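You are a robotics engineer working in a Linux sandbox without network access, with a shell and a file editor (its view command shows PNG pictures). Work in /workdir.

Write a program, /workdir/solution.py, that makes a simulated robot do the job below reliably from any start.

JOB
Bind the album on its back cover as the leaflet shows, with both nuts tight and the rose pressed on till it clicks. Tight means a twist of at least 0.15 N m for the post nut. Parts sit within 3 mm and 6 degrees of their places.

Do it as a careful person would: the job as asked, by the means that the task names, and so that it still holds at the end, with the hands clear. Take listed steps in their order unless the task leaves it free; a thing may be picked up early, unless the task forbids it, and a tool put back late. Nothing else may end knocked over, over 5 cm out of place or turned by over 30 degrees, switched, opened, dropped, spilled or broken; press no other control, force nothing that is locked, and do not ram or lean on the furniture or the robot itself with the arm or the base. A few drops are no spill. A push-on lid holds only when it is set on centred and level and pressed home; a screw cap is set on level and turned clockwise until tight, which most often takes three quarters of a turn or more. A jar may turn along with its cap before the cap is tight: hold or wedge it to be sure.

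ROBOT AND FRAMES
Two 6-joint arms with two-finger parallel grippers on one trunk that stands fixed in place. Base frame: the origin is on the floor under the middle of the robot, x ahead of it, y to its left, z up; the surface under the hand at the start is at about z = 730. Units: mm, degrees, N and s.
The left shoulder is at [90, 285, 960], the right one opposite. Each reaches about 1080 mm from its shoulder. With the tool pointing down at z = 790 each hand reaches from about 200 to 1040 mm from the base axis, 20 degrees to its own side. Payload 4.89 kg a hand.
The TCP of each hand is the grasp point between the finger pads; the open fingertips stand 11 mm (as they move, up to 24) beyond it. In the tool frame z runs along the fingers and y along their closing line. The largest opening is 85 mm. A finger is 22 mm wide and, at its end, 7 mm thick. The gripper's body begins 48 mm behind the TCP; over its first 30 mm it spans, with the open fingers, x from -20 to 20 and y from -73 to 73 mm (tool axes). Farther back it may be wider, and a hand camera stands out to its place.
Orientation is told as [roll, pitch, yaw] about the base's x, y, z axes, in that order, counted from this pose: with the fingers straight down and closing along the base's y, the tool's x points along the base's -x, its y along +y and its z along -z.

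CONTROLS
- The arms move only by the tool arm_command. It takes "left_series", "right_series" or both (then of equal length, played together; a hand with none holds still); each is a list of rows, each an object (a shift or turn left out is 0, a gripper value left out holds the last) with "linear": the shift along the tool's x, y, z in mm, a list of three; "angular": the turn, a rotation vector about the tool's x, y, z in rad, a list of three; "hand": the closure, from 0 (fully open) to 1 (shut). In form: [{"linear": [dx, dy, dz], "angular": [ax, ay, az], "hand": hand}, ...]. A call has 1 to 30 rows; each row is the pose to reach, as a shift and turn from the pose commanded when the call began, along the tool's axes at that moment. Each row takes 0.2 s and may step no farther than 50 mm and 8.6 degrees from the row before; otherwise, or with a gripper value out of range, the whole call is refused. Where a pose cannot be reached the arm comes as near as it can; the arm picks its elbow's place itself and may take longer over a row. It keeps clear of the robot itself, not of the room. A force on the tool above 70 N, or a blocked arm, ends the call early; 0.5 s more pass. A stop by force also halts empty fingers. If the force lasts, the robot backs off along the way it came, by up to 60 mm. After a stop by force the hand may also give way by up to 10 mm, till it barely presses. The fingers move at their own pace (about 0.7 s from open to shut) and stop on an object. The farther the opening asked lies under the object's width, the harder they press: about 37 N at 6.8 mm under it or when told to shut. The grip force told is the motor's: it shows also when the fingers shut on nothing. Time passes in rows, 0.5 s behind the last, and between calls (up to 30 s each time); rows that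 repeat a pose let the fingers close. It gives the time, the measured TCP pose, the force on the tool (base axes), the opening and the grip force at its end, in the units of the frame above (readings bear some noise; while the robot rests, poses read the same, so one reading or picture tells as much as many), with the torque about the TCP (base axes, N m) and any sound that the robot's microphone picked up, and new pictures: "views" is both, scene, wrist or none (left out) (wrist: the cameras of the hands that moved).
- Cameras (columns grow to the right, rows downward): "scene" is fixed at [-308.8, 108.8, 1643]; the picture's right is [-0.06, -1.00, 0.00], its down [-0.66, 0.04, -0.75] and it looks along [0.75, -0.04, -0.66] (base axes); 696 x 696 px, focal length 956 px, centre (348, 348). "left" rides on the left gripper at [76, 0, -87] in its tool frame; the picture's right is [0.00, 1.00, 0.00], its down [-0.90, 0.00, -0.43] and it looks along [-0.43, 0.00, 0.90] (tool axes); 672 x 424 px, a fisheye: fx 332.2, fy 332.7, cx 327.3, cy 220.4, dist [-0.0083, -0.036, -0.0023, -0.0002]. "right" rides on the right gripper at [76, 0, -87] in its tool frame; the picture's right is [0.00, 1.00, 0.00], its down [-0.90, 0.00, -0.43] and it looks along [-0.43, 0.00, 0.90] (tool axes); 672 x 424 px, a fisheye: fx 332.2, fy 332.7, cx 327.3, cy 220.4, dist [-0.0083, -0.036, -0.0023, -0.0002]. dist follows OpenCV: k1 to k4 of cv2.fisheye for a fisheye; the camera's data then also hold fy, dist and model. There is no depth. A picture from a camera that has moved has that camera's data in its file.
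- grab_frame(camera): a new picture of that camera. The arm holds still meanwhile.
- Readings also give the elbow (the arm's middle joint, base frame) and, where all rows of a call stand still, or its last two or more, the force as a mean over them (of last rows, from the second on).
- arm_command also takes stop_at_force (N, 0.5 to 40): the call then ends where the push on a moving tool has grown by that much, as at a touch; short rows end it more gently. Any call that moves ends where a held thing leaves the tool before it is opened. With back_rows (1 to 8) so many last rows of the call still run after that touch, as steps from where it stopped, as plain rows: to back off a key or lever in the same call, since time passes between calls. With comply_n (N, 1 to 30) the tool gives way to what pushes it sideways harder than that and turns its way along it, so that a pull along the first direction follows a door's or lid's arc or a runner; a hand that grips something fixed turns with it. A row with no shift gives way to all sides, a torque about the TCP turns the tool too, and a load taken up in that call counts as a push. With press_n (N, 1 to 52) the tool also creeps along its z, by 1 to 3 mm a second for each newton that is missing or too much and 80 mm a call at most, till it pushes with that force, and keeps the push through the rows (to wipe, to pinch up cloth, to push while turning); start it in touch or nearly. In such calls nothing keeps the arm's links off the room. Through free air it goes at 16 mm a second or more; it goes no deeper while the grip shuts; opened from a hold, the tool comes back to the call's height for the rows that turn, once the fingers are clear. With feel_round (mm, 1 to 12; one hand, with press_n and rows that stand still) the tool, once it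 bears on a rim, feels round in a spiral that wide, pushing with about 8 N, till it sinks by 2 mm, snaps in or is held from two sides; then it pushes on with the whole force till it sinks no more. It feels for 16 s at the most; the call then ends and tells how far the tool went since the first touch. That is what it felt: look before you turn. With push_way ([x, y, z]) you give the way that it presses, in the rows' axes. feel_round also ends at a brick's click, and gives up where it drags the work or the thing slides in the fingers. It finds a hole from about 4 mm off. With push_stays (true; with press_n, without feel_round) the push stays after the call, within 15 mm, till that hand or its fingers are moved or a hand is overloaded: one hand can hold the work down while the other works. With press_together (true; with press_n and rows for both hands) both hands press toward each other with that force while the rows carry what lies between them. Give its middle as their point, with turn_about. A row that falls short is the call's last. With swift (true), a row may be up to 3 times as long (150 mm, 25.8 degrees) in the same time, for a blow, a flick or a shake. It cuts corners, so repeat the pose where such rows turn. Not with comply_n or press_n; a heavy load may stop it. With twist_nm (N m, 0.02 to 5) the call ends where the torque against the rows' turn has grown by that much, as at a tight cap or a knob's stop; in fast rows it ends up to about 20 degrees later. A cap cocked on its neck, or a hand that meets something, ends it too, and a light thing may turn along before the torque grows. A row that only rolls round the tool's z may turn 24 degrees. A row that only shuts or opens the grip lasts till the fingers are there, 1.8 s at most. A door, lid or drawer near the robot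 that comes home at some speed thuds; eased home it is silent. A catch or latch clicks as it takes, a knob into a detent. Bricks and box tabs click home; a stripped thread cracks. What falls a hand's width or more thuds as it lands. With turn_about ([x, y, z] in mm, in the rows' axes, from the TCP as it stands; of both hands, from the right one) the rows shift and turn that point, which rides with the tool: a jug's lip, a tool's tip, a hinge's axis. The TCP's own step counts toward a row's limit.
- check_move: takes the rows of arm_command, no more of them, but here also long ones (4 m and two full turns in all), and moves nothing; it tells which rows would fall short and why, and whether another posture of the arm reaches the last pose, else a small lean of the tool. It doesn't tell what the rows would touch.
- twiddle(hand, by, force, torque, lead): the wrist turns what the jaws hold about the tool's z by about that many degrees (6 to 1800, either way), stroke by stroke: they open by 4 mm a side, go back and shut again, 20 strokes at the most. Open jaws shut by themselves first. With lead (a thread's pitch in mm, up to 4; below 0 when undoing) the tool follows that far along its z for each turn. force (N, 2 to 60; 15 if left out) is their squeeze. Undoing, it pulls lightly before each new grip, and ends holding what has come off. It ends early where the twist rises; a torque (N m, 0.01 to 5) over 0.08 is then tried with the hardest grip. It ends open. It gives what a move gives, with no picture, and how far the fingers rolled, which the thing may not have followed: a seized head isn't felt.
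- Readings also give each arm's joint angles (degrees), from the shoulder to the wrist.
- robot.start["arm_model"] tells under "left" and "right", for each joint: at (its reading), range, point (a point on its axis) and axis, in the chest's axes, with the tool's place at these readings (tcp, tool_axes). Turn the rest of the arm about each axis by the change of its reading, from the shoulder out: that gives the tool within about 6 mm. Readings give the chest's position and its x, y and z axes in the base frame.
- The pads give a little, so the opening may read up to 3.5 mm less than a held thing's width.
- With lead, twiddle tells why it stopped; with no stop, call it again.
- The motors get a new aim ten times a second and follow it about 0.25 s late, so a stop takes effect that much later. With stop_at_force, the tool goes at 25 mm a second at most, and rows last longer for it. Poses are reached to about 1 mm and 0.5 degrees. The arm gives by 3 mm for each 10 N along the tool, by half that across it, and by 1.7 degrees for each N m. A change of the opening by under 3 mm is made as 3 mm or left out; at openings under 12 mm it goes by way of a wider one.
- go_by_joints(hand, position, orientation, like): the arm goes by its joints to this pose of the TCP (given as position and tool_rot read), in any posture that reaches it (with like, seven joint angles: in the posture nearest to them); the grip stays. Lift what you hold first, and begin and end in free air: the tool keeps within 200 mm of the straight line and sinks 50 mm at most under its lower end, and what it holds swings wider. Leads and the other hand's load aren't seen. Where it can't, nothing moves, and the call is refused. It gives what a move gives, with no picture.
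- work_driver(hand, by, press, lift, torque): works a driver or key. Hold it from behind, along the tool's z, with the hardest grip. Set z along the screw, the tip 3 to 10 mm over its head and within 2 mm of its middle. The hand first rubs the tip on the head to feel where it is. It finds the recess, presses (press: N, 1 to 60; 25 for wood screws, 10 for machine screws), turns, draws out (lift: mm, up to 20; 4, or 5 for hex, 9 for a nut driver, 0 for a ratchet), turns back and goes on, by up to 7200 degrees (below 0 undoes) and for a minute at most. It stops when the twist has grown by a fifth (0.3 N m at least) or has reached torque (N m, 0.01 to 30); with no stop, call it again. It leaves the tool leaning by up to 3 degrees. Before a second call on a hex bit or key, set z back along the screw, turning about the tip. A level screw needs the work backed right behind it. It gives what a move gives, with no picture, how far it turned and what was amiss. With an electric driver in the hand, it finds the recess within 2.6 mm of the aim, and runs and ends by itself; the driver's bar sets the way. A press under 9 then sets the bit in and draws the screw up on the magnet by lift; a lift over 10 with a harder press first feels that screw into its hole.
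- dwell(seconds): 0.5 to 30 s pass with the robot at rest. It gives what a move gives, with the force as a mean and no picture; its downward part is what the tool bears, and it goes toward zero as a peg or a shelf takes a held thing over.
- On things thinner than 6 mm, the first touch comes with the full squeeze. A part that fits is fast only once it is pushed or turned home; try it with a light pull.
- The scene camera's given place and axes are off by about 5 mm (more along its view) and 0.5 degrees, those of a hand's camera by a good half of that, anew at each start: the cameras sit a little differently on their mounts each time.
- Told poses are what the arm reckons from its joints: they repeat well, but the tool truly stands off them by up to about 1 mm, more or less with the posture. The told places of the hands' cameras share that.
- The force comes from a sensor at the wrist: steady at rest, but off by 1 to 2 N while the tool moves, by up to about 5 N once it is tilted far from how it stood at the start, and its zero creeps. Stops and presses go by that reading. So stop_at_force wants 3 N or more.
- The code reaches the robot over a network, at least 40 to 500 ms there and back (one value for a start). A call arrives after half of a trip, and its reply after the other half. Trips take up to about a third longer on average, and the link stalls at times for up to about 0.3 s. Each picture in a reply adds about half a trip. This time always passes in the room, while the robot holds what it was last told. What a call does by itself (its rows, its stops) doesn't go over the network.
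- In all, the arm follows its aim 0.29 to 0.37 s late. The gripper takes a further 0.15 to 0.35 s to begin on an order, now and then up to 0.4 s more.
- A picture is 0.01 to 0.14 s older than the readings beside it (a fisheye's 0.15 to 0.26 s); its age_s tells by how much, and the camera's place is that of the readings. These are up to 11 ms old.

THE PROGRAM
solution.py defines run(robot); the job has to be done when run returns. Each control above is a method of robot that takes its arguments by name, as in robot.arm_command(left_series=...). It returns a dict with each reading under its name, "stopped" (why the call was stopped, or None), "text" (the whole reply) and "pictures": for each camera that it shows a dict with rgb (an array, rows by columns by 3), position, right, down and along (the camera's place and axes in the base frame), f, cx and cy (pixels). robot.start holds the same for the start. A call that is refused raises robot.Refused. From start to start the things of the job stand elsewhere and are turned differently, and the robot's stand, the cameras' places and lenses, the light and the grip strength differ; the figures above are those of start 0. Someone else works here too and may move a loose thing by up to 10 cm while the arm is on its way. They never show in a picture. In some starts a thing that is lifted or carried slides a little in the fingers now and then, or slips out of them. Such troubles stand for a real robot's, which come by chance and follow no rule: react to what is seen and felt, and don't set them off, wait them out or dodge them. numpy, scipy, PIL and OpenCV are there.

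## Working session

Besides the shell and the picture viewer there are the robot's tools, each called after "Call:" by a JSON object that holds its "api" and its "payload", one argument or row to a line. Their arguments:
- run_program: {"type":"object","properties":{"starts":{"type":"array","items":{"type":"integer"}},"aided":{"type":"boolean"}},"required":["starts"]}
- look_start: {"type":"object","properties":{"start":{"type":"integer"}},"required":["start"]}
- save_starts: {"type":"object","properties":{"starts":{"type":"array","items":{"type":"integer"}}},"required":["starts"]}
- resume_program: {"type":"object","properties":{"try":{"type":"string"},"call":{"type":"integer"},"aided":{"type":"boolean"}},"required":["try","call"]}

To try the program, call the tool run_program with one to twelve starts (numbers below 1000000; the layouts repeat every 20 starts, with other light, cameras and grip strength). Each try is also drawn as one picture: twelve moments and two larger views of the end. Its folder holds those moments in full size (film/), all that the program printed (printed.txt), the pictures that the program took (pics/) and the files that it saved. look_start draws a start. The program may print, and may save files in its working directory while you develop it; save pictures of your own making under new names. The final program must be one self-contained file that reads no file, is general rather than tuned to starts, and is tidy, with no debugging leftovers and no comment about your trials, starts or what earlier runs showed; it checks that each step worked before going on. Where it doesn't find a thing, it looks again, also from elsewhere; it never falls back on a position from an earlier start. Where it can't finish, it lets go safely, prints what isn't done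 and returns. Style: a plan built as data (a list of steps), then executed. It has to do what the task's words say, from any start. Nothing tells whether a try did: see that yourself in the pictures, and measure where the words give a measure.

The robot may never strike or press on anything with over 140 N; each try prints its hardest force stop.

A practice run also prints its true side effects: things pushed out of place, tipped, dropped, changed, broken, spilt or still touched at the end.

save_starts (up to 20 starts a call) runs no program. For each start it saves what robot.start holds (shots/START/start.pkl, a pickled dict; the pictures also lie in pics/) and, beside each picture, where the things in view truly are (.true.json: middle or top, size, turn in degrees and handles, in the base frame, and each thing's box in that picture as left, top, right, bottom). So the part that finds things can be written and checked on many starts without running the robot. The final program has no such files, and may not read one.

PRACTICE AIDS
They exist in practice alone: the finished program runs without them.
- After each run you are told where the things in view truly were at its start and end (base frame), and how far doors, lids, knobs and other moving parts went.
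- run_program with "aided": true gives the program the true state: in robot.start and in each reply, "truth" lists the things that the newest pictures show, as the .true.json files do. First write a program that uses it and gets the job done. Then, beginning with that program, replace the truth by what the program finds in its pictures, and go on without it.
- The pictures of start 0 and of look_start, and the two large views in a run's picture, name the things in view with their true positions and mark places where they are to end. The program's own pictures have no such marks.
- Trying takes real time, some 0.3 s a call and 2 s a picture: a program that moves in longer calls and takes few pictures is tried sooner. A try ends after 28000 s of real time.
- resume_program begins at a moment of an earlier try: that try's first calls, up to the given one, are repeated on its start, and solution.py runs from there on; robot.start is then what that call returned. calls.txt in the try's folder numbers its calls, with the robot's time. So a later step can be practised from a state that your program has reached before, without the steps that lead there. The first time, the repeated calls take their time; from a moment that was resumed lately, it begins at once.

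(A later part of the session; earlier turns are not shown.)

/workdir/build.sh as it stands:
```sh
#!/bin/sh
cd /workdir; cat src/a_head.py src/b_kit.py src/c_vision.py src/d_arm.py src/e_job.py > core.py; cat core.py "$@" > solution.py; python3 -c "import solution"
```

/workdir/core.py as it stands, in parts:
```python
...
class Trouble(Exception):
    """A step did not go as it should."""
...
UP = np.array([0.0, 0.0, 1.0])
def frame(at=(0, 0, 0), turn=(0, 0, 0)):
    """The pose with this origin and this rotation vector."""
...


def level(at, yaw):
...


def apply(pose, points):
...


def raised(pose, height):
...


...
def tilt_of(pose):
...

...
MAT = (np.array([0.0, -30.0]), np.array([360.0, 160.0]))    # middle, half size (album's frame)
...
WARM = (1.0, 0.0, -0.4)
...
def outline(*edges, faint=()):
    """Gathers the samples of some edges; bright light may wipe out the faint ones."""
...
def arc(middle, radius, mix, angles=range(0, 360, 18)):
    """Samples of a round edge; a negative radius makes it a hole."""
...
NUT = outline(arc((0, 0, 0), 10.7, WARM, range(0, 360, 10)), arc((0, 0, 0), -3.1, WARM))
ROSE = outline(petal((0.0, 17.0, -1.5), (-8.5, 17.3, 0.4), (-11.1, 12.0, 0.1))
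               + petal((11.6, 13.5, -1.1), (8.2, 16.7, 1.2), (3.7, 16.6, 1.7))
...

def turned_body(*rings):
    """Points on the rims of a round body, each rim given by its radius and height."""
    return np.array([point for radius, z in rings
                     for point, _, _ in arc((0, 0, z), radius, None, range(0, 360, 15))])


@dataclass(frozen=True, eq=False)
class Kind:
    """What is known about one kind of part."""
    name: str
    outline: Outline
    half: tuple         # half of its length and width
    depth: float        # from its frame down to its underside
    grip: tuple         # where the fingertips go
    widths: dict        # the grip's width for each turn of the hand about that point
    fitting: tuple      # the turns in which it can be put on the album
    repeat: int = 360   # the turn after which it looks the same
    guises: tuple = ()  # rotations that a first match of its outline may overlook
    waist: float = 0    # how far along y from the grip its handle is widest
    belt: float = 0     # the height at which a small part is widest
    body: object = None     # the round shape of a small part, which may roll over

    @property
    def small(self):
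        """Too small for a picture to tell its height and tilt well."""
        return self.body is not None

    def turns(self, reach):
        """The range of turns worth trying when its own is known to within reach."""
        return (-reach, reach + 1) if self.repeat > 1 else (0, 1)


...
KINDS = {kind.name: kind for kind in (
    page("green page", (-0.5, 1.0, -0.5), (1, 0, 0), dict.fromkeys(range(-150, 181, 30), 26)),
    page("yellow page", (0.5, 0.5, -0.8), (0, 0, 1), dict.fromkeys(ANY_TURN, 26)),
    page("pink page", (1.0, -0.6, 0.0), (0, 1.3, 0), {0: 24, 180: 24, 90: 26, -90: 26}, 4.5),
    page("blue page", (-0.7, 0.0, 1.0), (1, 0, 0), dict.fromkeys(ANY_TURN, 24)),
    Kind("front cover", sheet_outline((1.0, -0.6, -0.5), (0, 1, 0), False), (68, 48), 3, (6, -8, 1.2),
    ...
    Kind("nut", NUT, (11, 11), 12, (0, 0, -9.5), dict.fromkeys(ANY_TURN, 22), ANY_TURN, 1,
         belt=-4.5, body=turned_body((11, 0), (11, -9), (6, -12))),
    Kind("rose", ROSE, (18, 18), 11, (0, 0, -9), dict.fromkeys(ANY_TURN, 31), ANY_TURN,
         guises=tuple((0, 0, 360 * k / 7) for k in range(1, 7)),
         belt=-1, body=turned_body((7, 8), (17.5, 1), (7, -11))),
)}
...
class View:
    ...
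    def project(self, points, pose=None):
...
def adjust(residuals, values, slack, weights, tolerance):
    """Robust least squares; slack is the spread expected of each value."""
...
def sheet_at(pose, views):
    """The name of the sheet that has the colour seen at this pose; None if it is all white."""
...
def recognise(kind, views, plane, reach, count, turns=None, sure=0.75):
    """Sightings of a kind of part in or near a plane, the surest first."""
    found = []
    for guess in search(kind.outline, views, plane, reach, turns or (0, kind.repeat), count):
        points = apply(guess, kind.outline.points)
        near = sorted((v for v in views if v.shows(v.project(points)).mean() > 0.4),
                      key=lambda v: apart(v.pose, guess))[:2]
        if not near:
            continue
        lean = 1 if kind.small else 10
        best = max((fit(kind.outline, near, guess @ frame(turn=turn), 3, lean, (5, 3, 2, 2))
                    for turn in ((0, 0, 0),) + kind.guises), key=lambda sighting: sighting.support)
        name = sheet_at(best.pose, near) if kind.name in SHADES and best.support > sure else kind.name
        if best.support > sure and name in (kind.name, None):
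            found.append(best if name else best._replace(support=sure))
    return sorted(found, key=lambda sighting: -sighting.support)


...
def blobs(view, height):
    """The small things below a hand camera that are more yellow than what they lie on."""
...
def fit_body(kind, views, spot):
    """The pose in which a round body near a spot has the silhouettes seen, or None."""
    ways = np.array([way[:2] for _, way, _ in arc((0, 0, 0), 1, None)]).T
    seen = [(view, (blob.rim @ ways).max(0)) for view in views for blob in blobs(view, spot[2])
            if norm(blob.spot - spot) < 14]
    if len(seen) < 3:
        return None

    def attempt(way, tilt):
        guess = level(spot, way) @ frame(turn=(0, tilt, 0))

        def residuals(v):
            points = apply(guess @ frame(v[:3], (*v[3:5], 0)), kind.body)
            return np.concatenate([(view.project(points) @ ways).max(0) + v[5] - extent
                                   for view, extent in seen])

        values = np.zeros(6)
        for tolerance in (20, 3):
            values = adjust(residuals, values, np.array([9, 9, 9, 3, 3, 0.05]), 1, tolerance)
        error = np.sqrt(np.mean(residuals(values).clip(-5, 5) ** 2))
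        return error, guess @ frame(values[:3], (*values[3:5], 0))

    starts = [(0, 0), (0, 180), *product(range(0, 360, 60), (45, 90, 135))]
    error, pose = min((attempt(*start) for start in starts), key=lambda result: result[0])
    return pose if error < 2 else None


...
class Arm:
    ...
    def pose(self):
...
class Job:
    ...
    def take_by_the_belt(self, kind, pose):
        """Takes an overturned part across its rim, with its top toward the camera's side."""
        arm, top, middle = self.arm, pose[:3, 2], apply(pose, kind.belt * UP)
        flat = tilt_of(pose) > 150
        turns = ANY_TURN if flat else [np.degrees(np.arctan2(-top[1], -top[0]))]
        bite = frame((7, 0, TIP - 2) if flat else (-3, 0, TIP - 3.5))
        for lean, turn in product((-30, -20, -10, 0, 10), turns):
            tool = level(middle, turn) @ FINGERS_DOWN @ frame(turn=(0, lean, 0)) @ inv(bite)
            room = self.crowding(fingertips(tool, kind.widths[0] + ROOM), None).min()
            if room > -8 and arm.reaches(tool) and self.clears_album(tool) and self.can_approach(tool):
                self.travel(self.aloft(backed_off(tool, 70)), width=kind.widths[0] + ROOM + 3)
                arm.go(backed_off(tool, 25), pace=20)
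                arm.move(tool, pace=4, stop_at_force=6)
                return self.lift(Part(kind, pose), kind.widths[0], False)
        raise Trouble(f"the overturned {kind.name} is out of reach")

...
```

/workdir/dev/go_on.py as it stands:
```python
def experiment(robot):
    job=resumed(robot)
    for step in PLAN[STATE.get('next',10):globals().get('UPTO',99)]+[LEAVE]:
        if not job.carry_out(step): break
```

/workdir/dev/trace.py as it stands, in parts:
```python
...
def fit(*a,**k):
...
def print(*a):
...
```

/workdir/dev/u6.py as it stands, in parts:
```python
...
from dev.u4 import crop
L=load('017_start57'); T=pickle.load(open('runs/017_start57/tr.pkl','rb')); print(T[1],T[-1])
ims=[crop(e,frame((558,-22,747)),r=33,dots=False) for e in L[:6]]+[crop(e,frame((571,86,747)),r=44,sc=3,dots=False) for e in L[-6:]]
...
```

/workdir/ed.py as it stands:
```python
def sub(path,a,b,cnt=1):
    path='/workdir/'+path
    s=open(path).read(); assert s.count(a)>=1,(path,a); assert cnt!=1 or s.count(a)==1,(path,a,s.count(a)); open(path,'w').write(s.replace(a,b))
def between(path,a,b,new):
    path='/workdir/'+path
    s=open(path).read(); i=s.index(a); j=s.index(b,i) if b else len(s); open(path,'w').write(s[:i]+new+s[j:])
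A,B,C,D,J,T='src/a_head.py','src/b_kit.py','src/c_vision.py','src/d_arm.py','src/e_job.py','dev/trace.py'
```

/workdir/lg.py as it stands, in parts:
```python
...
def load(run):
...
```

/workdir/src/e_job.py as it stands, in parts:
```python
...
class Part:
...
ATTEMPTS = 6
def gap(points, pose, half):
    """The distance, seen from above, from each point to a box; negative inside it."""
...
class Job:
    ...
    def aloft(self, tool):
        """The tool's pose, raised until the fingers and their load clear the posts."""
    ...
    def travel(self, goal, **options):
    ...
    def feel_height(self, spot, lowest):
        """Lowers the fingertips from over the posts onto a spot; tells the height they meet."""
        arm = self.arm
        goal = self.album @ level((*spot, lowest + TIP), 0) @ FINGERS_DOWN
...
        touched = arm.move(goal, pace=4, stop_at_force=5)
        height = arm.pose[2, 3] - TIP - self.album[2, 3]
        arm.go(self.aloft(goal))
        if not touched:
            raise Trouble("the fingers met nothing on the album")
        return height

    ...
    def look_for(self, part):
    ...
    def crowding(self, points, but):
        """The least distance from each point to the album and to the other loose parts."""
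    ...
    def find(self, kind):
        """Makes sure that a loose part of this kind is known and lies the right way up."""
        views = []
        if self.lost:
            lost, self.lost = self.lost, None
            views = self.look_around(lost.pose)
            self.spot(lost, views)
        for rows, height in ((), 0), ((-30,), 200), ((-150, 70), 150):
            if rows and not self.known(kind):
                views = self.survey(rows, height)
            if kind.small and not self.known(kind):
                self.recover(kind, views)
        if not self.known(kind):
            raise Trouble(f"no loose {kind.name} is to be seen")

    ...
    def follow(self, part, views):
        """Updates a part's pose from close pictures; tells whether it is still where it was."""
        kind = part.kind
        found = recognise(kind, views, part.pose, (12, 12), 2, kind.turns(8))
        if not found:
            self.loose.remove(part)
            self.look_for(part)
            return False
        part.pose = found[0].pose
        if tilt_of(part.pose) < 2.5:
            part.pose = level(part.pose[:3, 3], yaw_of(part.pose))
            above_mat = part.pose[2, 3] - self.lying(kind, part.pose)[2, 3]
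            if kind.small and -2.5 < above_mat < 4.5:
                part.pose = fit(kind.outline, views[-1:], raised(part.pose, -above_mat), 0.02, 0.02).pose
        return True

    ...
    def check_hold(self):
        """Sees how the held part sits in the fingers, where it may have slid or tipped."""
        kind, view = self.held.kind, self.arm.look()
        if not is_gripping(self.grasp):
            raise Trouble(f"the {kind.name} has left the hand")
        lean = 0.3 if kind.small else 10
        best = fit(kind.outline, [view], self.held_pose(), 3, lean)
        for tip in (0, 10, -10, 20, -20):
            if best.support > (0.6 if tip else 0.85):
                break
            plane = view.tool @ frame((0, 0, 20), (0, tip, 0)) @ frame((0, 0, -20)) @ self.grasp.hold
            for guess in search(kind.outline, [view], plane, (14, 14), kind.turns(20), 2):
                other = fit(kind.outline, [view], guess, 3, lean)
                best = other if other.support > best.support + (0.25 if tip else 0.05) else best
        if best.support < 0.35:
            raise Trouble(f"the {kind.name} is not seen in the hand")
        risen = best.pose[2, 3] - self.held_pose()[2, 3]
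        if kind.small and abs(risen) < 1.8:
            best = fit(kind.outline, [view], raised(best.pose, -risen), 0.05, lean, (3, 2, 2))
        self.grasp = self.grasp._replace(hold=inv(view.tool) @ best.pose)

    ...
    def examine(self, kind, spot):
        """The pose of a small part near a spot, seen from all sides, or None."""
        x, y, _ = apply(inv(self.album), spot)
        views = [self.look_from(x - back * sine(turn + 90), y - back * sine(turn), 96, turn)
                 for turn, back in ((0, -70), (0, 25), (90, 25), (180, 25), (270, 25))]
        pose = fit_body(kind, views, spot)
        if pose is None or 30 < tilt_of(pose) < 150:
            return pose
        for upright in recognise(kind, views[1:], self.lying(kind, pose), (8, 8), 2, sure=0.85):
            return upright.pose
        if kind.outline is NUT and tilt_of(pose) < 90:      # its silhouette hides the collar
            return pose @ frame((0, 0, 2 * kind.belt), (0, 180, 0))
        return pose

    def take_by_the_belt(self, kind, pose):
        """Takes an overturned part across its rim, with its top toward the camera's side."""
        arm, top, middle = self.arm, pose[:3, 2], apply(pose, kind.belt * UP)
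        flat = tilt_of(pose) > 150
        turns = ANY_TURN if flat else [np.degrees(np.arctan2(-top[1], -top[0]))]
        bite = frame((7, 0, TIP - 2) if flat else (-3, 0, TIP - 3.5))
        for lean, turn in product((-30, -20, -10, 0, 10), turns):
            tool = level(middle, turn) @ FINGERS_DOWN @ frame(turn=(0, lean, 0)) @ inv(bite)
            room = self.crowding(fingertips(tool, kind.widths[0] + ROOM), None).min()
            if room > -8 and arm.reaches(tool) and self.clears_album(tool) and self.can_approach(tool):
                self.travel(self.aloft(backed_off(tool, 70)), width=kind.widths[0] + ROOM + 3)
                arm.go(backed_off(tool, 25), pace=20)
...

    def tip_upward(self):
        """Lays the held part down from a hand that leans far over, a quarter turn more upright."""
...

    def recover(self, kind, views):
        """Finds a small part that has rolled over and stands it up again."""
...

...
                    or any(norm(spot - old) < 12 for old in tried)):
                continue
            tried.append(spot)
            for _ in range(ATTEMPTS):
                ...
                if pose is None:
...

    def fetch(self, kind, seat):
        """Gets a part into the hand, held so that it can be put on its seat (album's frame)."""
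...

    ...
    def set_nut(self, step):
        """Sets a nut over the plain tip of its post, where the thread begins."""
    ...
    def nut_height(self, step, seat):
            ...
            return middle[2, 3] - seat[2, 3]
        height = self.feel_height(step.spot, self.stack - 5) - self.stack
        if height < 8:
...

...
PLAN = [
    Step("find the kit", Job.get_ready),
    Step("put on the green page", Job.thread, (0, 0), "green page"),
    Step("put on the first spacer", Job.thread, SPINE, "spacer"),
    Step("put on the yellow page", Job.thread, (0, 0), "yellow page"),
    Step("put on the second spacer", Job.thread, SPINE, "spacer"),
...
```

```bash
cd /workdir && cat > tr <<'E'
#!/bin/sh
sed "s/arm_command//; s/the commanded pose.*//; s/{.hand.*0.22}//; s/'stop_at_force'/saf/; s/np.float64//; s/stopped in row [0-9]* (\w* hand)://" /workdir/runs/$1/trace.txt | cut -c1-${2:-170}
E
chmod +x tr; ./tr 019_start57 | grep -v "twiddle\|nut height\|lined" | head -70
```

```text
[285]   >  {saf: 5} [757.3, -5.9, 812.7] [1.2, 0.1, 0.9] [-0.02, 0.19, -0.03] 0.0 [' touch']
[286]   >  {} [757.4, -5.7, 832.4] [0.5, 0.5, -0.4] [-0.1, 0.09, -0.01] 4.1 [' the held thing left the tool; 
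[286] PRINT screw on the first nut:  the held thing left the tool; 
[290]   >  {saf: 5} [757.3, -5.4, 812.0] [0.9, 0.1, 0.9] [-0.03, 0.18, -0.01] 0.0 [' touch']
[291]   >  {} [757.3, -6.1, 832.5] [0.8, 0.1, -1.1] [-0.04, 0.17, -0.02] 4.1 [' the held thing left the tool; 
[291] PRINT screw on the first nut:  the held thing left the tool; 
[295]   >  {saf: 5} [757.2, -5.8, 812.0] [1.2, -0.3, 0.9] [0.0, 0.19, -0.02] 0.0 [' touch']
[296]   >  {} [757.1, -5.8, 833.4] [1.0, 0.0, -0.3] [-0.01, 0.15, -0.03] 4.1 [' the held thing left the tool; 
[296] PRINT screw on the first nut:  the held thing left the tool; 
[300]   >  {saf: 5} [756.7, -5.2, 812.2] [0.7, 0.0, 0.9] [0.02, 0.11, -0.02] 0.0 [' touch']
[301]   felt (array([-40.,  31.]), 44.349999999999994) 48.60
[301] PRINT screw on the first nut: the nut is not on its post
[305] LOOKFOR nut (-57.00 31.00 61.35|0.0 0.0 0.0) -> None
[306] CHOOSE nut right direct (0.00 -0.00 -14.50|0.0 0.0 -75.0)
[308]   follow True (517.63 -35.24 748.10|0.0 0.0 -43.7) s1.00
[310]   follow True (517.64 -34.76 748.10|-0.0 0.0 -35.0) s1.00
[313]   lifted (517.10 -35.00 839.10|-179.9 0.0 -139.9) 21.6
[314]   hold (0.49 0.15 -14.40|0.2 -0.1 -75.1) s1.00 w 21.6 F [ 0.8 -0.2 -1. ] at (-189.00 -159.03 85.00|0.1 -0.2 10.0)
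[315]   >  {} [743.2, 5.2, 838.0] [0.2, 0.6, -1.0] [-0.08, 0.04, -0.02] 0.0 [' the held thing left the tool; 
[315] PRINT screw on the first nut:  the held thing left the tool; 
[320] LOOKFOR nut (-57.66 29.24 84.00|-0.1 0.3 -15.0) -> (-92.34 -20.02 8.47|-0.2 0.1 0.0)
[321] CHOOSE nut right direct (0.00 0.00 -14.50|0.0 0.0 0.0)
[323]   follow True (684.34 -5.37 748.10|0.0 -0.0 -42.7) s1.00
[325]   follow True (684.31 -4.87 748.10|-0.0 0.0 -39.3) s1.00
[328]   lifted (683.80 -5.30 838.40|-179.8 -0.1 140.7) 21.2
[329]   hold (0.48 0.07 -15.10|0.2 -0.1 -0.0) s0.76 w 21.2 F [ 0.7  0.  -0.8] at (-91.69 -20.67 83.60|-0.0 -0.0 5.7)
[331]   hold (0.46 0.12 -15.10|0.1 -0.2 -0.0) s1.00 w 21.2 F [ 0.5  0.6 -0.3] at (-56.97 30.94 79.60|0.1 -0.2 59.8)
[333]   >  {saf: 5} [744.7, 6.2, 821.5] [1.6, 0.5, 1.4] [-0.06, 0.23, 0.0] 21.2 [' touch']
[334]   >  {'press_n': 8, 'comply_n': 2} [744.8, 6.3, 821.5] [0.6, -0.3, 7.0] [-0.07, 0.29, -0.01] 21.2 []
[336]   hold (0.44 0.07 -15.10|0.0 -0.2 -0.0) s1.00 w 21.2 F [1.2 0.1 3.4] at (-57.04 31.10 66.80|-0.3 0.0 59.8)
[351] DONE screw on the first nut t 1088.5
[361] survey ros(593.05 62.73 745.60|-0.4 -0.3 47.3)
[372] EXAMINE nut [848.35 -82.84 744.6 ] False
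[383] EXAMINE nut [ 621.18 -230.09  744.6 ] False
[394] EXAMINE nut [558.52 -22.81 744.6 ] ('(559.69 -26.96 747.41|-173.3 88.0 113.3)', (91.95106269098972))
[401]   lifted (562.20 -35.70 840.50|179.8 30.2 -73.5) 21.9
[407]   tipped [643.48 106.77 742.6 ]
[418] EXAMINE nut [643.48 106.77 742.6 ] ('(643.76 107.93 747.01|0.3 -0.0 -45.0)', (0.277526815001115))
[419] CHOOSE nut right direct (0.00 -0.00 -14.50|0.0 0.0 -75.0)
[422]   follow True (644.03 107.56 748.10|-0.0 -0.0 -45.0) s1.00
[424]   follow True (643.46 107.78 748.10|-0.0 0.0 -41.6) s1.00
[427]   lifted (643.40 107.50 838.20|-179.9 0.0 -146.8) 21.9
[428]   hold (0.34 0.15 -14.30|-0.1 -0.0 -70.7) s1.00 w 21.9 F [ 1.1  0.1 -0.3] at (-200.70 30.89 84.40|-0.2 -0.1 7.6)
[430]   hold (0.32 0.17 -14.30|-0.0 -0.1 -70.7) s0.91 w 21.9 F [1.3 1.5 0. ] at (-56.95 -30.53 78.90|-0.3 0.1 0.4)
[435]   >  {saf: 5} [701.2, -37.7, 824.0] [1.0, 1.0, 0.2] [-0.17, 0.15, -0.03] 21.9 [' touch']
[436]   >  {'press_n': 8, 'comply_n': 2} [701.1, -37.9, 820.8] [-0.3, -0.3, 7.0] [-0.09, 0.19, -0.01] 21.9 []
[438]   hold (0.10 0.14 -14.30|-0.0 -0.0 -70.6) s0.89 w 21.9 F [1.1 0.7 3.1] at (-57.22 -31.78 66.90|-0.1 0.2 -0.2)
[453] DONE screw on the second nut t 1481.2
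[457]   cover (0.23 0.87 48.87|-0.0 0.3 -0.3) s0.55 49.349999999999994
[458] CHOOSE rose right direct (0.00 -0.00 -15.00|0.0 0.0 15.0)
[460]   follow True (593.24 62.34 747.10|0.0 -0.0 47.3) s0.99
[462]   follow True (592.87 62.74 747.10|0.0 -0.0 47.0) s0.97
[465]   lifted (592.80 63.10 838.70|179.8 -0.1 -147.9) 29.2
[466]   hold (0.11 0.13 -14.30|0.0 -0.2 14.7) s0.90 w 29.2 F [ 1.   1.4 -0.6] at (-205.07 -36.60 84.70|0.2 -0.2 91.8)
[468]   hold (0.05 0.08 -14.30|0.3 -0.5 14.9) s0.90 w 29.2 F [0.2 0.6 0.5] at (46.61 25.84 75.40|0.4 -0.4 0.1)
[471]   >  {'press_n': 8, 'comply_n': 2} [815.8, -69.8, 814.9] [0.1, 2.2, 8.1] [-0.21, 0.24, -0.01] 29.2 []
[473]   hold (0.07 0.07 -14.31|0.5 -0.6 15.0) s0.90 w 29.2 F [0.6 1.6 3.6] at (46.62 27.17 61.19|-0.2 0.1 0.2)
[474]   >  {'press_n': 10} [816.1, -69.5, 814.7] [-0.8, 0.9, 9.7] [-0.26, 0.28, -0.01] 29.2 []
[476]   >  {'press_n': 18} [815.8, -69.6, 813.3] [-3.4, -0.8, 17.8] [-0.22, 0.27, 0.0] 29.2 ['heard: snap']
[478] DONE press on the rose t 1528.6
[480] DONE take the hands away t 1533.8
[480] cpu 8.752849543
```

```bash
cd /workdir && cat > /tmp/e.py <<'E'
from ed import *
sub(J,"self.travel(self.aloft(goal), width=4)","self.travel(self.aloft(goal), width=14)")
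sub(J,"Lowers the shut fingers from","Lowers the fingertips from")
sub(J,"self.feel_height(np.add(step.spot, (17, 0)), self.stack - 5)","self.feel_height(step.spot, self.stack - 5)")
between(J,"        tried = []\n","            tried.append(spot)",'''        def oddness(blob):
            return abs(blob.size / kind.half[0] - 2.1)

        mat, tried = self.album @ frame((*MAT[0], 0)), []
        seen = [blob for view in views for blob in blobs(view, self.album[2, 3] + 5) if oddness(blob) < 0.6]
        for _, spot, _ in sorted(seen, key=oddness):
            if (gap(spot, mat, MAT[1]) > 70 or self.crowding(spot, None) < -4
                    or any(norm(spot - old) < 12 for old in tried)):
                continue
''')
E
./py /tmp/e.py; ./py mkstate.py runs/015_start65 233 5; ./build.sh dev/trace.py dev/state.py dev/go_on.py
```

```text
(no output)
```

Call:
{"api": "resume_program", "payload": {
  "try": "015_start65",
  "call": 233
}}

```text
start 65: the program ran to its end; ended at 944 s after 237 calls; force stops 0; side effects: al nut0 is still touched; picture: runs/020_start65/film.png
truly, at the start (base frame, mm): green album page middle [544.0, -240.0, 742.0], turned 67.0 degrees; spine spacer middle [474.0, -362.0, 740.0], turned 78.0 degrees; yellow album page middle [385.0, -805.0, 742.0], turned -94.0 degrees; spine spacer middle [486.0, -635.0, 740.0], turned 78.0 degrees; pink album page middle [537.0, -831.0, 742.0], turned 50.0 degrees; spine spacer middle [253.0, -217.0, 738.0], turned -179.0 degrees; blue album page middle [385.0, -255.0, 742.0], turned -93.0 degrees; spine spacer middle [342.0, -645.0, 740.0], turned 104.0 degrees; front cover middle [320.0, -530.0, 742.0], turned -89.0 degrees; post nut middle [295.0, -240.0, 742.0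], turned -90.0 degrees; post nut middle [295.0, -300.0, 742.0], turned -90.0 degrees; cover rose middle [497.0, -715.0, 745.0], turned -53.0 degrees; back cover middle [450.0, -530.0, 767.0], turned -90.0 degrees; album project board middle [420.0, -530.0, 735.0], turned -90.0 degrees; album leaflet middle [748.0, -529.0, 863.0], turned -85.0 degrees
truly, at the end (base frame, mm): green album page middle [449.0, -529.0, 746.0], turned -90.0 degrees; spine spacer middle [449.0, -471.0, 747.0], turned 90.0 degrees; yellow album page middle [449.0, -529.0, 757.0], turned -90.0 degrees; spine spacer middle [449.0, -472.0, 758.0], turned 90.0 degrees; pink album page middle [449.0, -529.0, 768.0], turned -90.0 degrees; spine spacer middle [449.0, -472.0, 781.0], turned 90.0 degrees; blue album page middle [449.0, -529.0, 779.0], turned -90.0 degrees; spine spacer middle [449.0, -472.0, 769.0], turned 90.0 degrees; front cover middle [450.0, -529.0, 791.0], turned -90.0 degrees; post nut middle [489.0, -476.0, 800.0], turned 71.0 degrees; post nut middle [295.0, -300.0, 742.0], turned -90.0 degrees; cover rose middle [497.0, -715.0, 745.0], turned -53.0 degrees; back cover middle [450.0, -529.0, 767.0], turned -90.0 degrees; album project board middle [420.0, -530.0, 735.0], turned -90.0 degrees; album leaflet middle [748.0, -529.0, 863.0], turned -85.0 degrees
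[275] screw on the first nut: the nut could not be taken
[310] screw on the first nut: the nut could not be taken
[347] screw on the first nut: the nut could not be taken
[384] screw on the first nut: the nut could not be taken
[419] screw on the first nut: the nut could not be taken
[470] screw on the first nut: the nut is not seen in the hand
```

```bash
cd /workdir; ./tr 020_start65 | grep -v "twiddle\|nut height\|lined\|hold\|follow" | head -50
```

```text
[238] LOOKFOR nut (-289.39 -156.02 85.60|0.1 0.0 0.1) -> (-320.51 -168.15 4.44|-0.1 0.5 -0.0)
[239] CHOOSE nut right direct (0.00 0.00 -14.50|0.0 0.0 -105.0)
[247] LOOKFOR nut (-321.70 -169.51 8.50|0.0 -0.0 -0.0) -> (-320.59 -168.23 4.51|-0.3 -0.1 0.0)
[248] CHOOSE nut right direct (0.00 0.00 -14.50|0.0 0.0 -120.0)
[254] LOOKFOR nut (-320.59 -168.23 4.51|-0.3 -0.1 0.0) -> (-320.36 -168.34 3.94|-0.4 0.0 0.0)
[255] CHOOSE nut right direct (0.00 0.00 -14.50|0.0 0.0 -90.0)
[261] LOOKFOR nut (-320.36 -168.34 3.94|-0.4 0.0 0.0) -> (-320.65 -168.23 4.82|-0.2 -0.2 0.0)
[262] CHOOSE nut right direct (0.00 0.00 -14.50|0.0 0.0 -135.0)
[268] LOOKFOR nut (-320.65 -168.23 4.82|-0.2 -0.2 0.0) -> (-320.59 -168.44 4.05|-0.3 -0.1 0.1)
[269] CHOOSE nut right direct (0.00 0.00 -14.50|0.0 0.0 -105.0)
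[275] LOOKFOR nut (-320.59 -168.44 4.05|-0.3 -0.1 0.1) -> (-320.62 -168.11 4.41|-0.4 -0.1 0.0)
[275] PRINT screw on the first nut: the nut could not be taken
[276] CHOOSE nut right direct (0.00 0.00 -14.50|0.0 0.0 -105.0)
[282] LOOKFOR nut (-320.62 -168.11 4.41|-0.4 -0.1 0.0) -> (-320.22 -168.48 3.77|-0.3 -0.2 0.0)
[283] CHOOSE nut right direct (0.00 0.00 -14.50|0.0 0.0 -120.0)
[289] LOOKFOR nut (-320.22 -168.48 3.77|-0.3 -0.2 0.0) -> (-320.45 -168.13 4.35|-0.6 0.1 0.0)
[290] CHOOSE nut right direct (0.00 0.00 -14.50|0.0 0.0 -90.0)
[296] LOOKFOR nut (-320.45 -168.13 4.35|-0.6 0.1 0.0) -> (-320.65 -168.00 4.96|-0.4 0.0 0.0)
[297] CHOOSE nut right direct (0.00 0.00 -14.50|0.0 0.0 -90.0)
[303] LOOKFOR nut (-320.65 -168.00 4.96|-0.4 0.0 0.0) -> (-320.71 -168.11 4.86|-0.2 0.0 -0.0)
[304] CHOOSE nut right direct (0.00 0.00 -14.50|0.0 0.0 -105.0)
[310] LOOKFOR nut (-320.71 -168.11 4.86|-0.2 0.0 -0.0) -> (-320.58 -168.19 4.40|-0.1 -0.3 -0.0)
[310] PRINT screw on the first nut: the nut could not be taken
[311] CHOOSE nut right direct (0.00 0.00 -14.50|0.0 0.0 -165.0)
[319] LOOKFOR nut (-320.58 -168.19 4.40|-0.1 -0.3 -0.0) -> (-320.36 -168.40 4.36|-0.5 0.1 0.0)
[320] CHOOSE nut right direct (0.00 0.00 -14.50|0.0 0.0 -90.0)
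[326] LOOKFOR nut (-320.36 -168.40 4.36|-0.5 0.1 0.0) -> (-320.66 -168.08 4.34|-0.1 -0.1 -0.0)
[327] CHOOSE nut right direct (0.00 0.00 -14.50|0.0 0.0 -105.0)
[333] LOOKFOR nut (-320.66 -168.08 4.34|-0.1 -0.1 -0.0) -> (-320.34 -168.27 4.04|-0.3 -0.2 0.0)
[334] CHOOSE nut right direct (0.00 0.00 -14.50|0.0 0.0 -120.0)
[340] LOOKFOR nut (-320.34 -168.27 4.04|-0.3 -0.2 0.0) -> (-320.48 -168.15 4.66|-0.2 0.1 -0.0)
[341] CHOOSE nut right direct (0.00 0.00 -14.50|0.0 0.0 -105.0)
[347] LOOKFOR nut (-320.48 -168.15 4.66|-0.2 0.1 -0.0) -> (-320.46 -168.33 4.56|-0.3 -0.2 -0.0)
[347] PRINT screw on the first nut: the nut could not be taken
[348] CHOOSE nut right direct (0.00 0.00 -14.50|0.0 0.0 -120.0)
[354] LOOKFOR nut (-320.46 -168.33 4.56|-0.3 -0.2 -0.0) -> (-320.47 -168.43 4.51|0.0 -0.2 -0.0)
[355] CHOOSE nut right direct (0.00 0.00 -14.50|0.0 0.0 -105.0)
[363] LOOKFOR nut (-321.60 -169.75 8.50|0.0 -0.0 -0.0) -> (-320.50 -168.19 4.07|-0.3 -0.1 0.0)
[364] CHOOSE nut right direct (0.00 0.00 -14.50|0.0 0.0 -105.0)
[370] LOOKFOR nut (-320.50 -168.19 4.07|-0.3 -0.1 0.0) -> (-320.68 -168.25 4.67|-0.1 -0.1 -0.0)
[371] CHOOSE nut right direct (0.00 0.00 -14.50|0.0 0.0 -105.0)
[377] LOOKFOR nut (-320.68 -168.25 4.67|-0.1 -0.1 -0.0) -> (-320.75 -168.02 5.20|-0.3 0.3 0.0)
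[378] CHOOSE nut right direct (0.00 0.00 -14.50|0.0 0.0 -105.0)
[384] LOOKFOR nut (-320.75 -168.02 5.20|-0.3 0.3 0.0) -> (-320.53 -168.50 4.50|-0.1 -0.3 0.0)
[384] PRINT screw on the first nut: the nut could not be taken
[385] CHOOSE nut right direct (0.00 0.00 -14.50|0.0 0.0 -105.0)
[391] LOOKFOR nut (-320.53 -168.50 4.50|-0.1 -0.3 0.0) -> (-320.60 -168.02 5.03|0.1 -0.1 -0.0)
[392] CHOOSE nut right direct (0.00 0.00 -14.50|0.0 0.0 -105.0)
[398] LOOKFOR nut (-320.60 -168.02 5.03|0.1 -0.1 -0.0) -> (-320.42 -168.49 3.52|0.1 -0.4 0.0)
[399] CHOOSE nut right direct (0.00 0.00 -14.50|0.0 0.0 -105.0)
```

```bash
cd /workdir && ./tr 020_start65 150 | tail -32 | grep -v lined
```

```text
[413] CHOOSE nut right direct (0.00 0.00 -14.50|0.0 0.0 -105.0)
[419] LOOKFOR nut (-320.31 -168.37 4.07|-0.1 0.0 -0.0) -> (-320.56 -168.16 5.25|-0.1 -0.2 0.0)
[419]   follow False (281.80 -208.78 744.37|-0.1 0.0 -90.0) s0.30
[419] PRINT screw on the first nut: the nut could not be taken
[420] CHOOSE nut right direct (0.00 0.00 -14.50|0.0 0.0 -105.0)
[426] LOOKFOR nut (-320.56 -168.16 5.25|-0.1 -0.2 0.0) -> (-320.78 -167.95 5.00|-0.1 0.2 -0.0)
[426]   follow False (282.01 -208.53 745.55|-0.1 -0.2 -90.0) s0.27
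[427] CHOOSE nut right direct (0.00 0.00 -14.50|0.0 0.0 -105.0)
[433] LOOKFOR nut (-320.78 -167.95 5.00|-0.1 0.2 -0.0) -> (-320.40 -168.18 3.98|-0.3 -0.2 0.1)
[433]   follow False (282.22 -208.31 745.30|-0.1 0.2 -90.0) s0.25
[434] CHOOSE nut right direct (0.00 0.00 -14.50|0.0 0.0 -120.0)
[436]   follow True (280.01 -208.13 748.80|0.0 0.0 -89.8) s0.79
[438]   follow True (281.99 -208.42 745.56|0.0 0.0 -89.8) s0.76
[441]   lifted (282.40 -208.10 839.20|179.9 0.0 -150.0) 21.1
[442]   hold (-1.57 0.07 -9.75|0.1 -0.1 -119.8) s0.54 w 21.1 F [-0.2 -0.5  0.2] at (-320.39 -169.06 88.95|0.1 0.1 0.2)
[444]   hold (-1.56 0.06 -9.75|0.0 -0.0 -119.8) s0.64 w 21.1 F [-0.3 -0.1  0.2] at (-57.93 31.64 79.25|0.2 -0.2 -59.5)
[447]   >  {saf: 5} [483.0, -472.7, 822.9] [0.4, -0.4, 1.4] [0.07, 0.04, 0.01] 21.1 [' touch']
[448]   >  {'press_n': 8, 'comply_n': 2} [483.3, -472.9, 822.9] [-0.8, -0.2, 5.8] [0.12, -0.01, 0.01] 21.1 []
[450]   hold (-1.53 0.09 -9.75|-0.0 -0.0 -119.8) s0.63 w 21.1 F [-0.3 -0.8  3.5] at (-56.91 31.82 72.86|-0.3 -0.3 -60.0)
[452]   hold (-1.53 0.08 -9.75|-0.1 -0.0 -119.8) s0.58 w 21.1 F [ 0.7 -0.3  0.3] at (-57.04 30.48 76.75|0.1 -0.1 -60.0)
[457]   >  {saf: 5} [482.1, -473.6, 822.9] [-0.3, 0.6, 1.8] [-0.06, -0.04, -0.01] 21.1 [' touch']
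[458]   >  {'press_n': 8, 'comply_n': 2} [482.4, -473.7, 822.8] [-1.5, 0.9, 9.1] [-0.03, 0.04, 0.0] 21.1 []
[460]   hold (-7.13 0.31 -2.62|0.1 0.0 -119.9) s0.63 w 21.1 F [-0.5  0.3  1.4] at (-59.21 26.18 79.96|0.1 0.4 -60.1)
[462]   hold (-7.01 0.30 -2.62|0.2 -0.0 -119.9) s0.57 w 21.1 F [-2.   1.5  6.5] at (-57.53 30.64 80.14|-0.2 -0.4 -60.1)
[467]   >  {saf: 5} [487.1, -474.6, 815.3] [2.2, -2.1, 2.5] [0.03, 0.0, 0.02] 21.1 [' touch']
[468]   >  {'press_n': 8, 'comply_n': 2} [487.1, -474.4, 815.3] [1.9, -2.7, 6.1] [0.06, -0.02, 0.02] 21.1 []
[470] PRINT screw on the first nut: the nut is not seen in the hand
[470] FAILED screw on the first nut t 943.5
[470] cpu 18.402856460000002
```

```bash
cd /workdir && cat > /tmp/e.py <<'E'
from ed import *
sub(B,"ROSE = outline(","NUT_UNDERSIDE = outline(arc((0, 0, 0), 10.7, WARM, range(0, 360, 10)), arc((0, 0, 3), -3.1, WARM))\nROSE = outline(")
sub(C,"        name = sheet_at(best.pose","""        if kind.outline is NUT and fit(NUT_UNDERSIDE, near, guess, 3, lean).support > best.support + 0.1:
            continue
        name = sheet_at(best.pose""")
sub(J,"""            self.spot(lost, views)
""","""            found = self.spot(lost, views)
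            if found and kind.small:
                self.loose.remove(found)
                self.stand_up(kind, found.pose[:3, 3])
""")
sub(J,"""            self.loose.remove(part)
            self.look_for(part)
            return False""","""            self.loose.remove(part)
            self.lost = part
            return False""")
sub(J,"if kind.small and abs(risen) < 1.8:","if kind.small and (abs(risen) < 1.8 or best.support < 0.8):")
sub(J,"raised(best.pose, -risen), 0.05, lean, (3, 2, 2))","raised(best.pose, -risen), 0.05, lean)")
between(J,"        pose = fit_body(kind, views, spot)\n","    def take_by_the_belt",'''        for upright in recognise(kind, views[1:], frame(spot), (10, 10), 2, sure=0.8):
            return upright.pose
        pose = fit_body(kind, views, spot)
        if pose is not None and kind.outline is NUT and tilt_of(pose) < 30:
            return pose @ frame((0, 0, 2 * kind.belt), (0, 180, 0))     # alike in silhouette either way up
        return pose

''')
between(J,"            tried.append(spot)\n","    def fetch(",'''            if self.stand_up(kind, spot):
                return
            tried.append(spot)

''')
sub(J,"    def recover(self",'''    def stand_up(self, kind, spot):
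        """Turns a small part over until it is upright; tells whether there is one at this spot."""
        for _ in range(ATTEMPTS):
            pose = self.examine(kind, spot)
            if pose is None:
                return False
            if tilt_of(pose) < 30:
                self.loose.append(Part(kind, pose))
                return True
            self.take_by_the_belt(kind, pose)
            spot = self.tip_upward()
        raise Trouble(f"the {kind.name} does not stay upright")

    def recover(self''')
E
./py /tmp/e.py; echo "UPTO=11" > dev/x4.py; cat >> dev/x4.py <<'E'
def _stop(s,step): s.set_nut(step)
PLAN[10]=PLAN[10]._replace(action=_stop)
E
./build.sh dev/trace.py dev/state.py dev/x4.py dev/go_on.py
```

```text
(no output)
```

Call:
{"api": "resume_program", "payload": {
  "try": "015_start65",
  "call": 233
}}

```text
start 65: the program ran to its end; ended at 614 s after 97 calls; force stops 0; side effects: none; picture: runs/021_start65/film.png
truly, at the start (base frame, mm): green album page middle [544.0, -240.0, 742.0], turned 67.0 degrees; spine spacer middle [474.0, -362.0, 740.0], turned 78.0 degrees; yellow album page middle [385.0, -805.0, 742.0], turned -94.0 degrees; spine spacer middle [486.0, -635.0, 740.0], turned 78.0 degrees; pink album page middle [537.0, -831.0, 742.0], turned 50.0 degrees; spine spacer middle [253.0, -217.0, 738.0], turned -179.0 degrees; blue album page middle [385.0, -255.0, 742.0], turned -93.0 degrees; spine spacer middle [342.0, -645.0, 740.0], turned 104.0 degrees; front cover middle [320.0, -530.0, 742.0], turned -89.0 degrees; post nut middle [295.0, -240.0, 742.0], turned -90.0 degrees; post nut middle [295.0, -300.0, 742.0], turned -90.0 degrees; cover rose middle [497.0, -715.0, 745.0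], turned -53.0 degrees; back cover middle [450.0, -530.0, 767.0], turned -90.0 degrees; album project board middle [420.0, -530.0, 735.0], turned -90.0 degrees; album leaflet middle [748.0, -529.0, 863.0], turned -85.0 degrees
truly, at the end (base frame, mm): green album page middle [450.0, -529.0, 746.0], turned -91.0 degrees; spine spacer middle [451.0, -472.0, 747.0], turned 89.0 degrees; yellow album page middle [450.0, -529.0, 757.0], turned -91.0 degrees; spine spacer middle [451.0, -472.0, 758.0], turned 89.0 degrees; pink album page middle [451.0, -529.0, 768.0], turned -91.0 degrees; spine spacer middle [451.0, -473.0, 781.0], turned 89.0 degrees; blue album page middle [450.0, -530.0, 779.0], turned -91.0 degrees; front cover middle [451.0, -530.0, 791.0], turned -90.0 degrees; post nut middle [482.0, -472.0, 801.0], turned 164.0 degrees; post nut middle [295.0, -300.0, 742.0], turned -90.0 degrees; cover rose middle [497.0, -715.0, 745.0], turned -53.0 degrees; back cover middle [450.0, -529.0, 767.0], turned -90.0 degrees; album project board middle [420.0, -530.0, 735.0], turned -90.0 degrees; album leaflet middle [748.0, -529.0, 863.0], turned -85.0 degrees
```

```bash
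cd /workdir; ./tr 021_start65 | grep -v "twiddle\|nut height\|lined\|follow" | head -36
```

```text
[238] LOOKFOR nut (-289.39 -156.02 85.60|0.1 0.0 0.1) -> (-320.54 -167.97 4.53|-0.7 0.4 -0.0)
[248] EXAMINE nut [ 282.2  -208.55  744.83] ('(280.04 -208.49 738.21|-178.9 -29.1 -179.8)', (150.8927256482428))
[256]   lifted (285.30 -205.20 841.80|-179.9 30.1 45.1) 22.1
[266]   >  {saf: 5} [354.7, -350.4, 758.2] [-0.4, -2.2, 0.1] [0.14, 0.1, 0.04] 21.6 [' touch']
[268]   tipped [ 360.2  -329.07  743.3 ]
[279] EXAMINE nut [ 360.2  -329.07  743.3 ] ('(359.83 -323.99 747.85|171.5 89.1 -111.5)', (90.8842058015356))
[285]   lifted (361.60 -316.20 842.40|-179.7 30.2 77.1) 21.1
[295]   >  {saf: 5} [356.9, -343.6, 758.2] [-0.3, -1.9, 0.0] [0.2, 0.08, 0.01] 21.1 [' touch']
[297]   tipped [ 360.2  -329.07  743.3 ]
[308] EXAMINE nut [ 360.2  -329.07  743.3 ] ('(360.18 -327.68 748.14|0.1 -1.4 3.0)', (1.4505870755202022))
[309] CHOOSE nut right direct (0.00 -0.00 -14.50|0.0 0.0 15.0)
[316]   lifted (359.50 -328.00 839.10|-180.0 0.0 168.8) 21.1
[317]   hold (0.41 0.13 -14.30|-0.0 -0.0 14.8) s1.00 w 21.1 F [0.2 0.  0.5] at (-201.21 -90.17 84.30|-0.0 -0.0 93.5)
[319]   hold (0.41 0.17 -14.30|-0.1 0.0 14.7) s1.00 w 21.1 F [-0.2 -0.3  0.5] at (-57.47 31.29 79.70|-0.2 0.1 74.9)
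[324]   >  {saf: 5} [481.0, -472.2, 825.5] [0.8, -0.1, 0.8] [0.08, 0.15, 0.01] 21.1 [' touch']
[325]   >  {'press_n': 8, 'comply_n': 2} [480.9, -471.9, 821.5] [-1.3, 0.2, 8.7] [0.01, 0.09, 0.0] 21.1 []
[327]   hold (0.34 0.15 -14.30|-0.3 0.1 14.7) s0.98 w 21.1 F [-0.4 -0.1  3.7] at (-57.17 31.07 66.90|0.0 0.0 74.9)
[328] DONE screw on the first nut t 611.3
[330] DONE take the hands away t 614.3
[330] cpu 2.8955175869999996
```

```bash
cd /workdir && cat > /tmp/e.py <<'E'
from ed import *
between(C,"    def attempt(way, tilt):","    return pose if error",'''    def attempt(way, tilt):
        def pose_of(v):
            return level(spot + v[:3], way + v[3]) @ frame(turn=(0, tilt, 0))

        def residuals(v):
            points = apply(pose_of(v), kind.body.points)
            return np.concatenate([(view.project(points) @ ways).max(0) + v[4] - extent
                                   for view, extent in seen])

        values = np.zeros(5)
        for tolerance in (20, 3):
            values = adjust(residuals, values, np.array([9, 9, 9, 5, 0.05]), 1, tolerance)
        return np.sqrt(np.mean(residuals(values).clip(-5, 5) ** 2)), pose_of(values)

    error, pose = min((attempt(way, tilt) for way in range(0, 360, 60) for tilt in kind.body.tilts),
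                      key=lambda result: result[0])
''')
sub(C,"if error < 2 else","if error < 2.4 else")
between(B,"def turned_body","@dataclass",'''Body = namedtuple("Body", "points belt tilts")


def round_body(rims, belt, tilts):
    """A body with rims (radius, height) that is widest at belt and may lie overturned at tilts."""
    points = [point for radius, z in rims for point, _, _ in arc((0, 0, z), radius, None)]
    return Body(np.array(points), belt * UP, tilts)


''')
between(B,"    belt: float = 0 ","\n    @property","    body: Body = None   # the round shape of a small part, which may roll over\n")
sub(B,"belt=-4.5, body=turned_body((11, 0), (11, -9), (6, -12))","body=round_body(((11, 0), (11, -9), (6, -12)), -4.5, (90, 180))")
sub(B,"belt=-1, body=turned_body((7, 8), (17.5, 1), (7, -11))","body=round_body(((7, 8), (17.5, 1), (7, -11)), -1, (0, 45, 90, 135, 180))")
between(J,"        pose = fit_body(kind, views, spot)\n","    def take_by_the_belt","        return fit_body(kind, views, spot)\n\n")
sub(J,"kind.belt * UP","kind.body.belt",2)
E
./py /tmp/e.py; ./build.sh dev/trace.py; cat > dev/u10.py <<'E'
from lg import *
import core,inspect
exec(inspect.getsource(fit_body).replace("    return pose if","    print('%.2f'%error,end=' ')\n    return pose if"))
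L=load('017_start57'); M=load('021_start65')
for name,E,c in (('nut',L[:6],(558,-22,747)),('rose',L[-6:],(571,86,747)),('nut',M[1:7],(282,-208)),('nut',M[6:12],(360,-329))):
    V=[e['view'] for e in E]
    for k in('nut','rose'):
        p=fit_body(KINDS[k],V[1:],np.array([c[0]+2,c[1]-2,744.])); print(name,k,p is not None and (p[:3,3],p[:3,2]))
E
./py dev/u10.py
```

```text
0.68 nut nut (array([559.47, -27.65, 747.48]), array([ 0.28, -0.96,  0.  ]))
3.61 nut rose False
3.81 rose nut False
0.96 rose rose (array([569.7 ,  87.05, 748.01]), array([-0.7 , -0.1 ,  0.71]))
1.00 nut nut (array([ 282.21, -208.41,  737.59]), array([-0., -0., -1.]))
3.45 nut rose False
0.62 nut nut (array([ 359.8 , -323.98,  747.93]), array([0.22, 0.98, 0.  ]))
3.57 nut rose False
```

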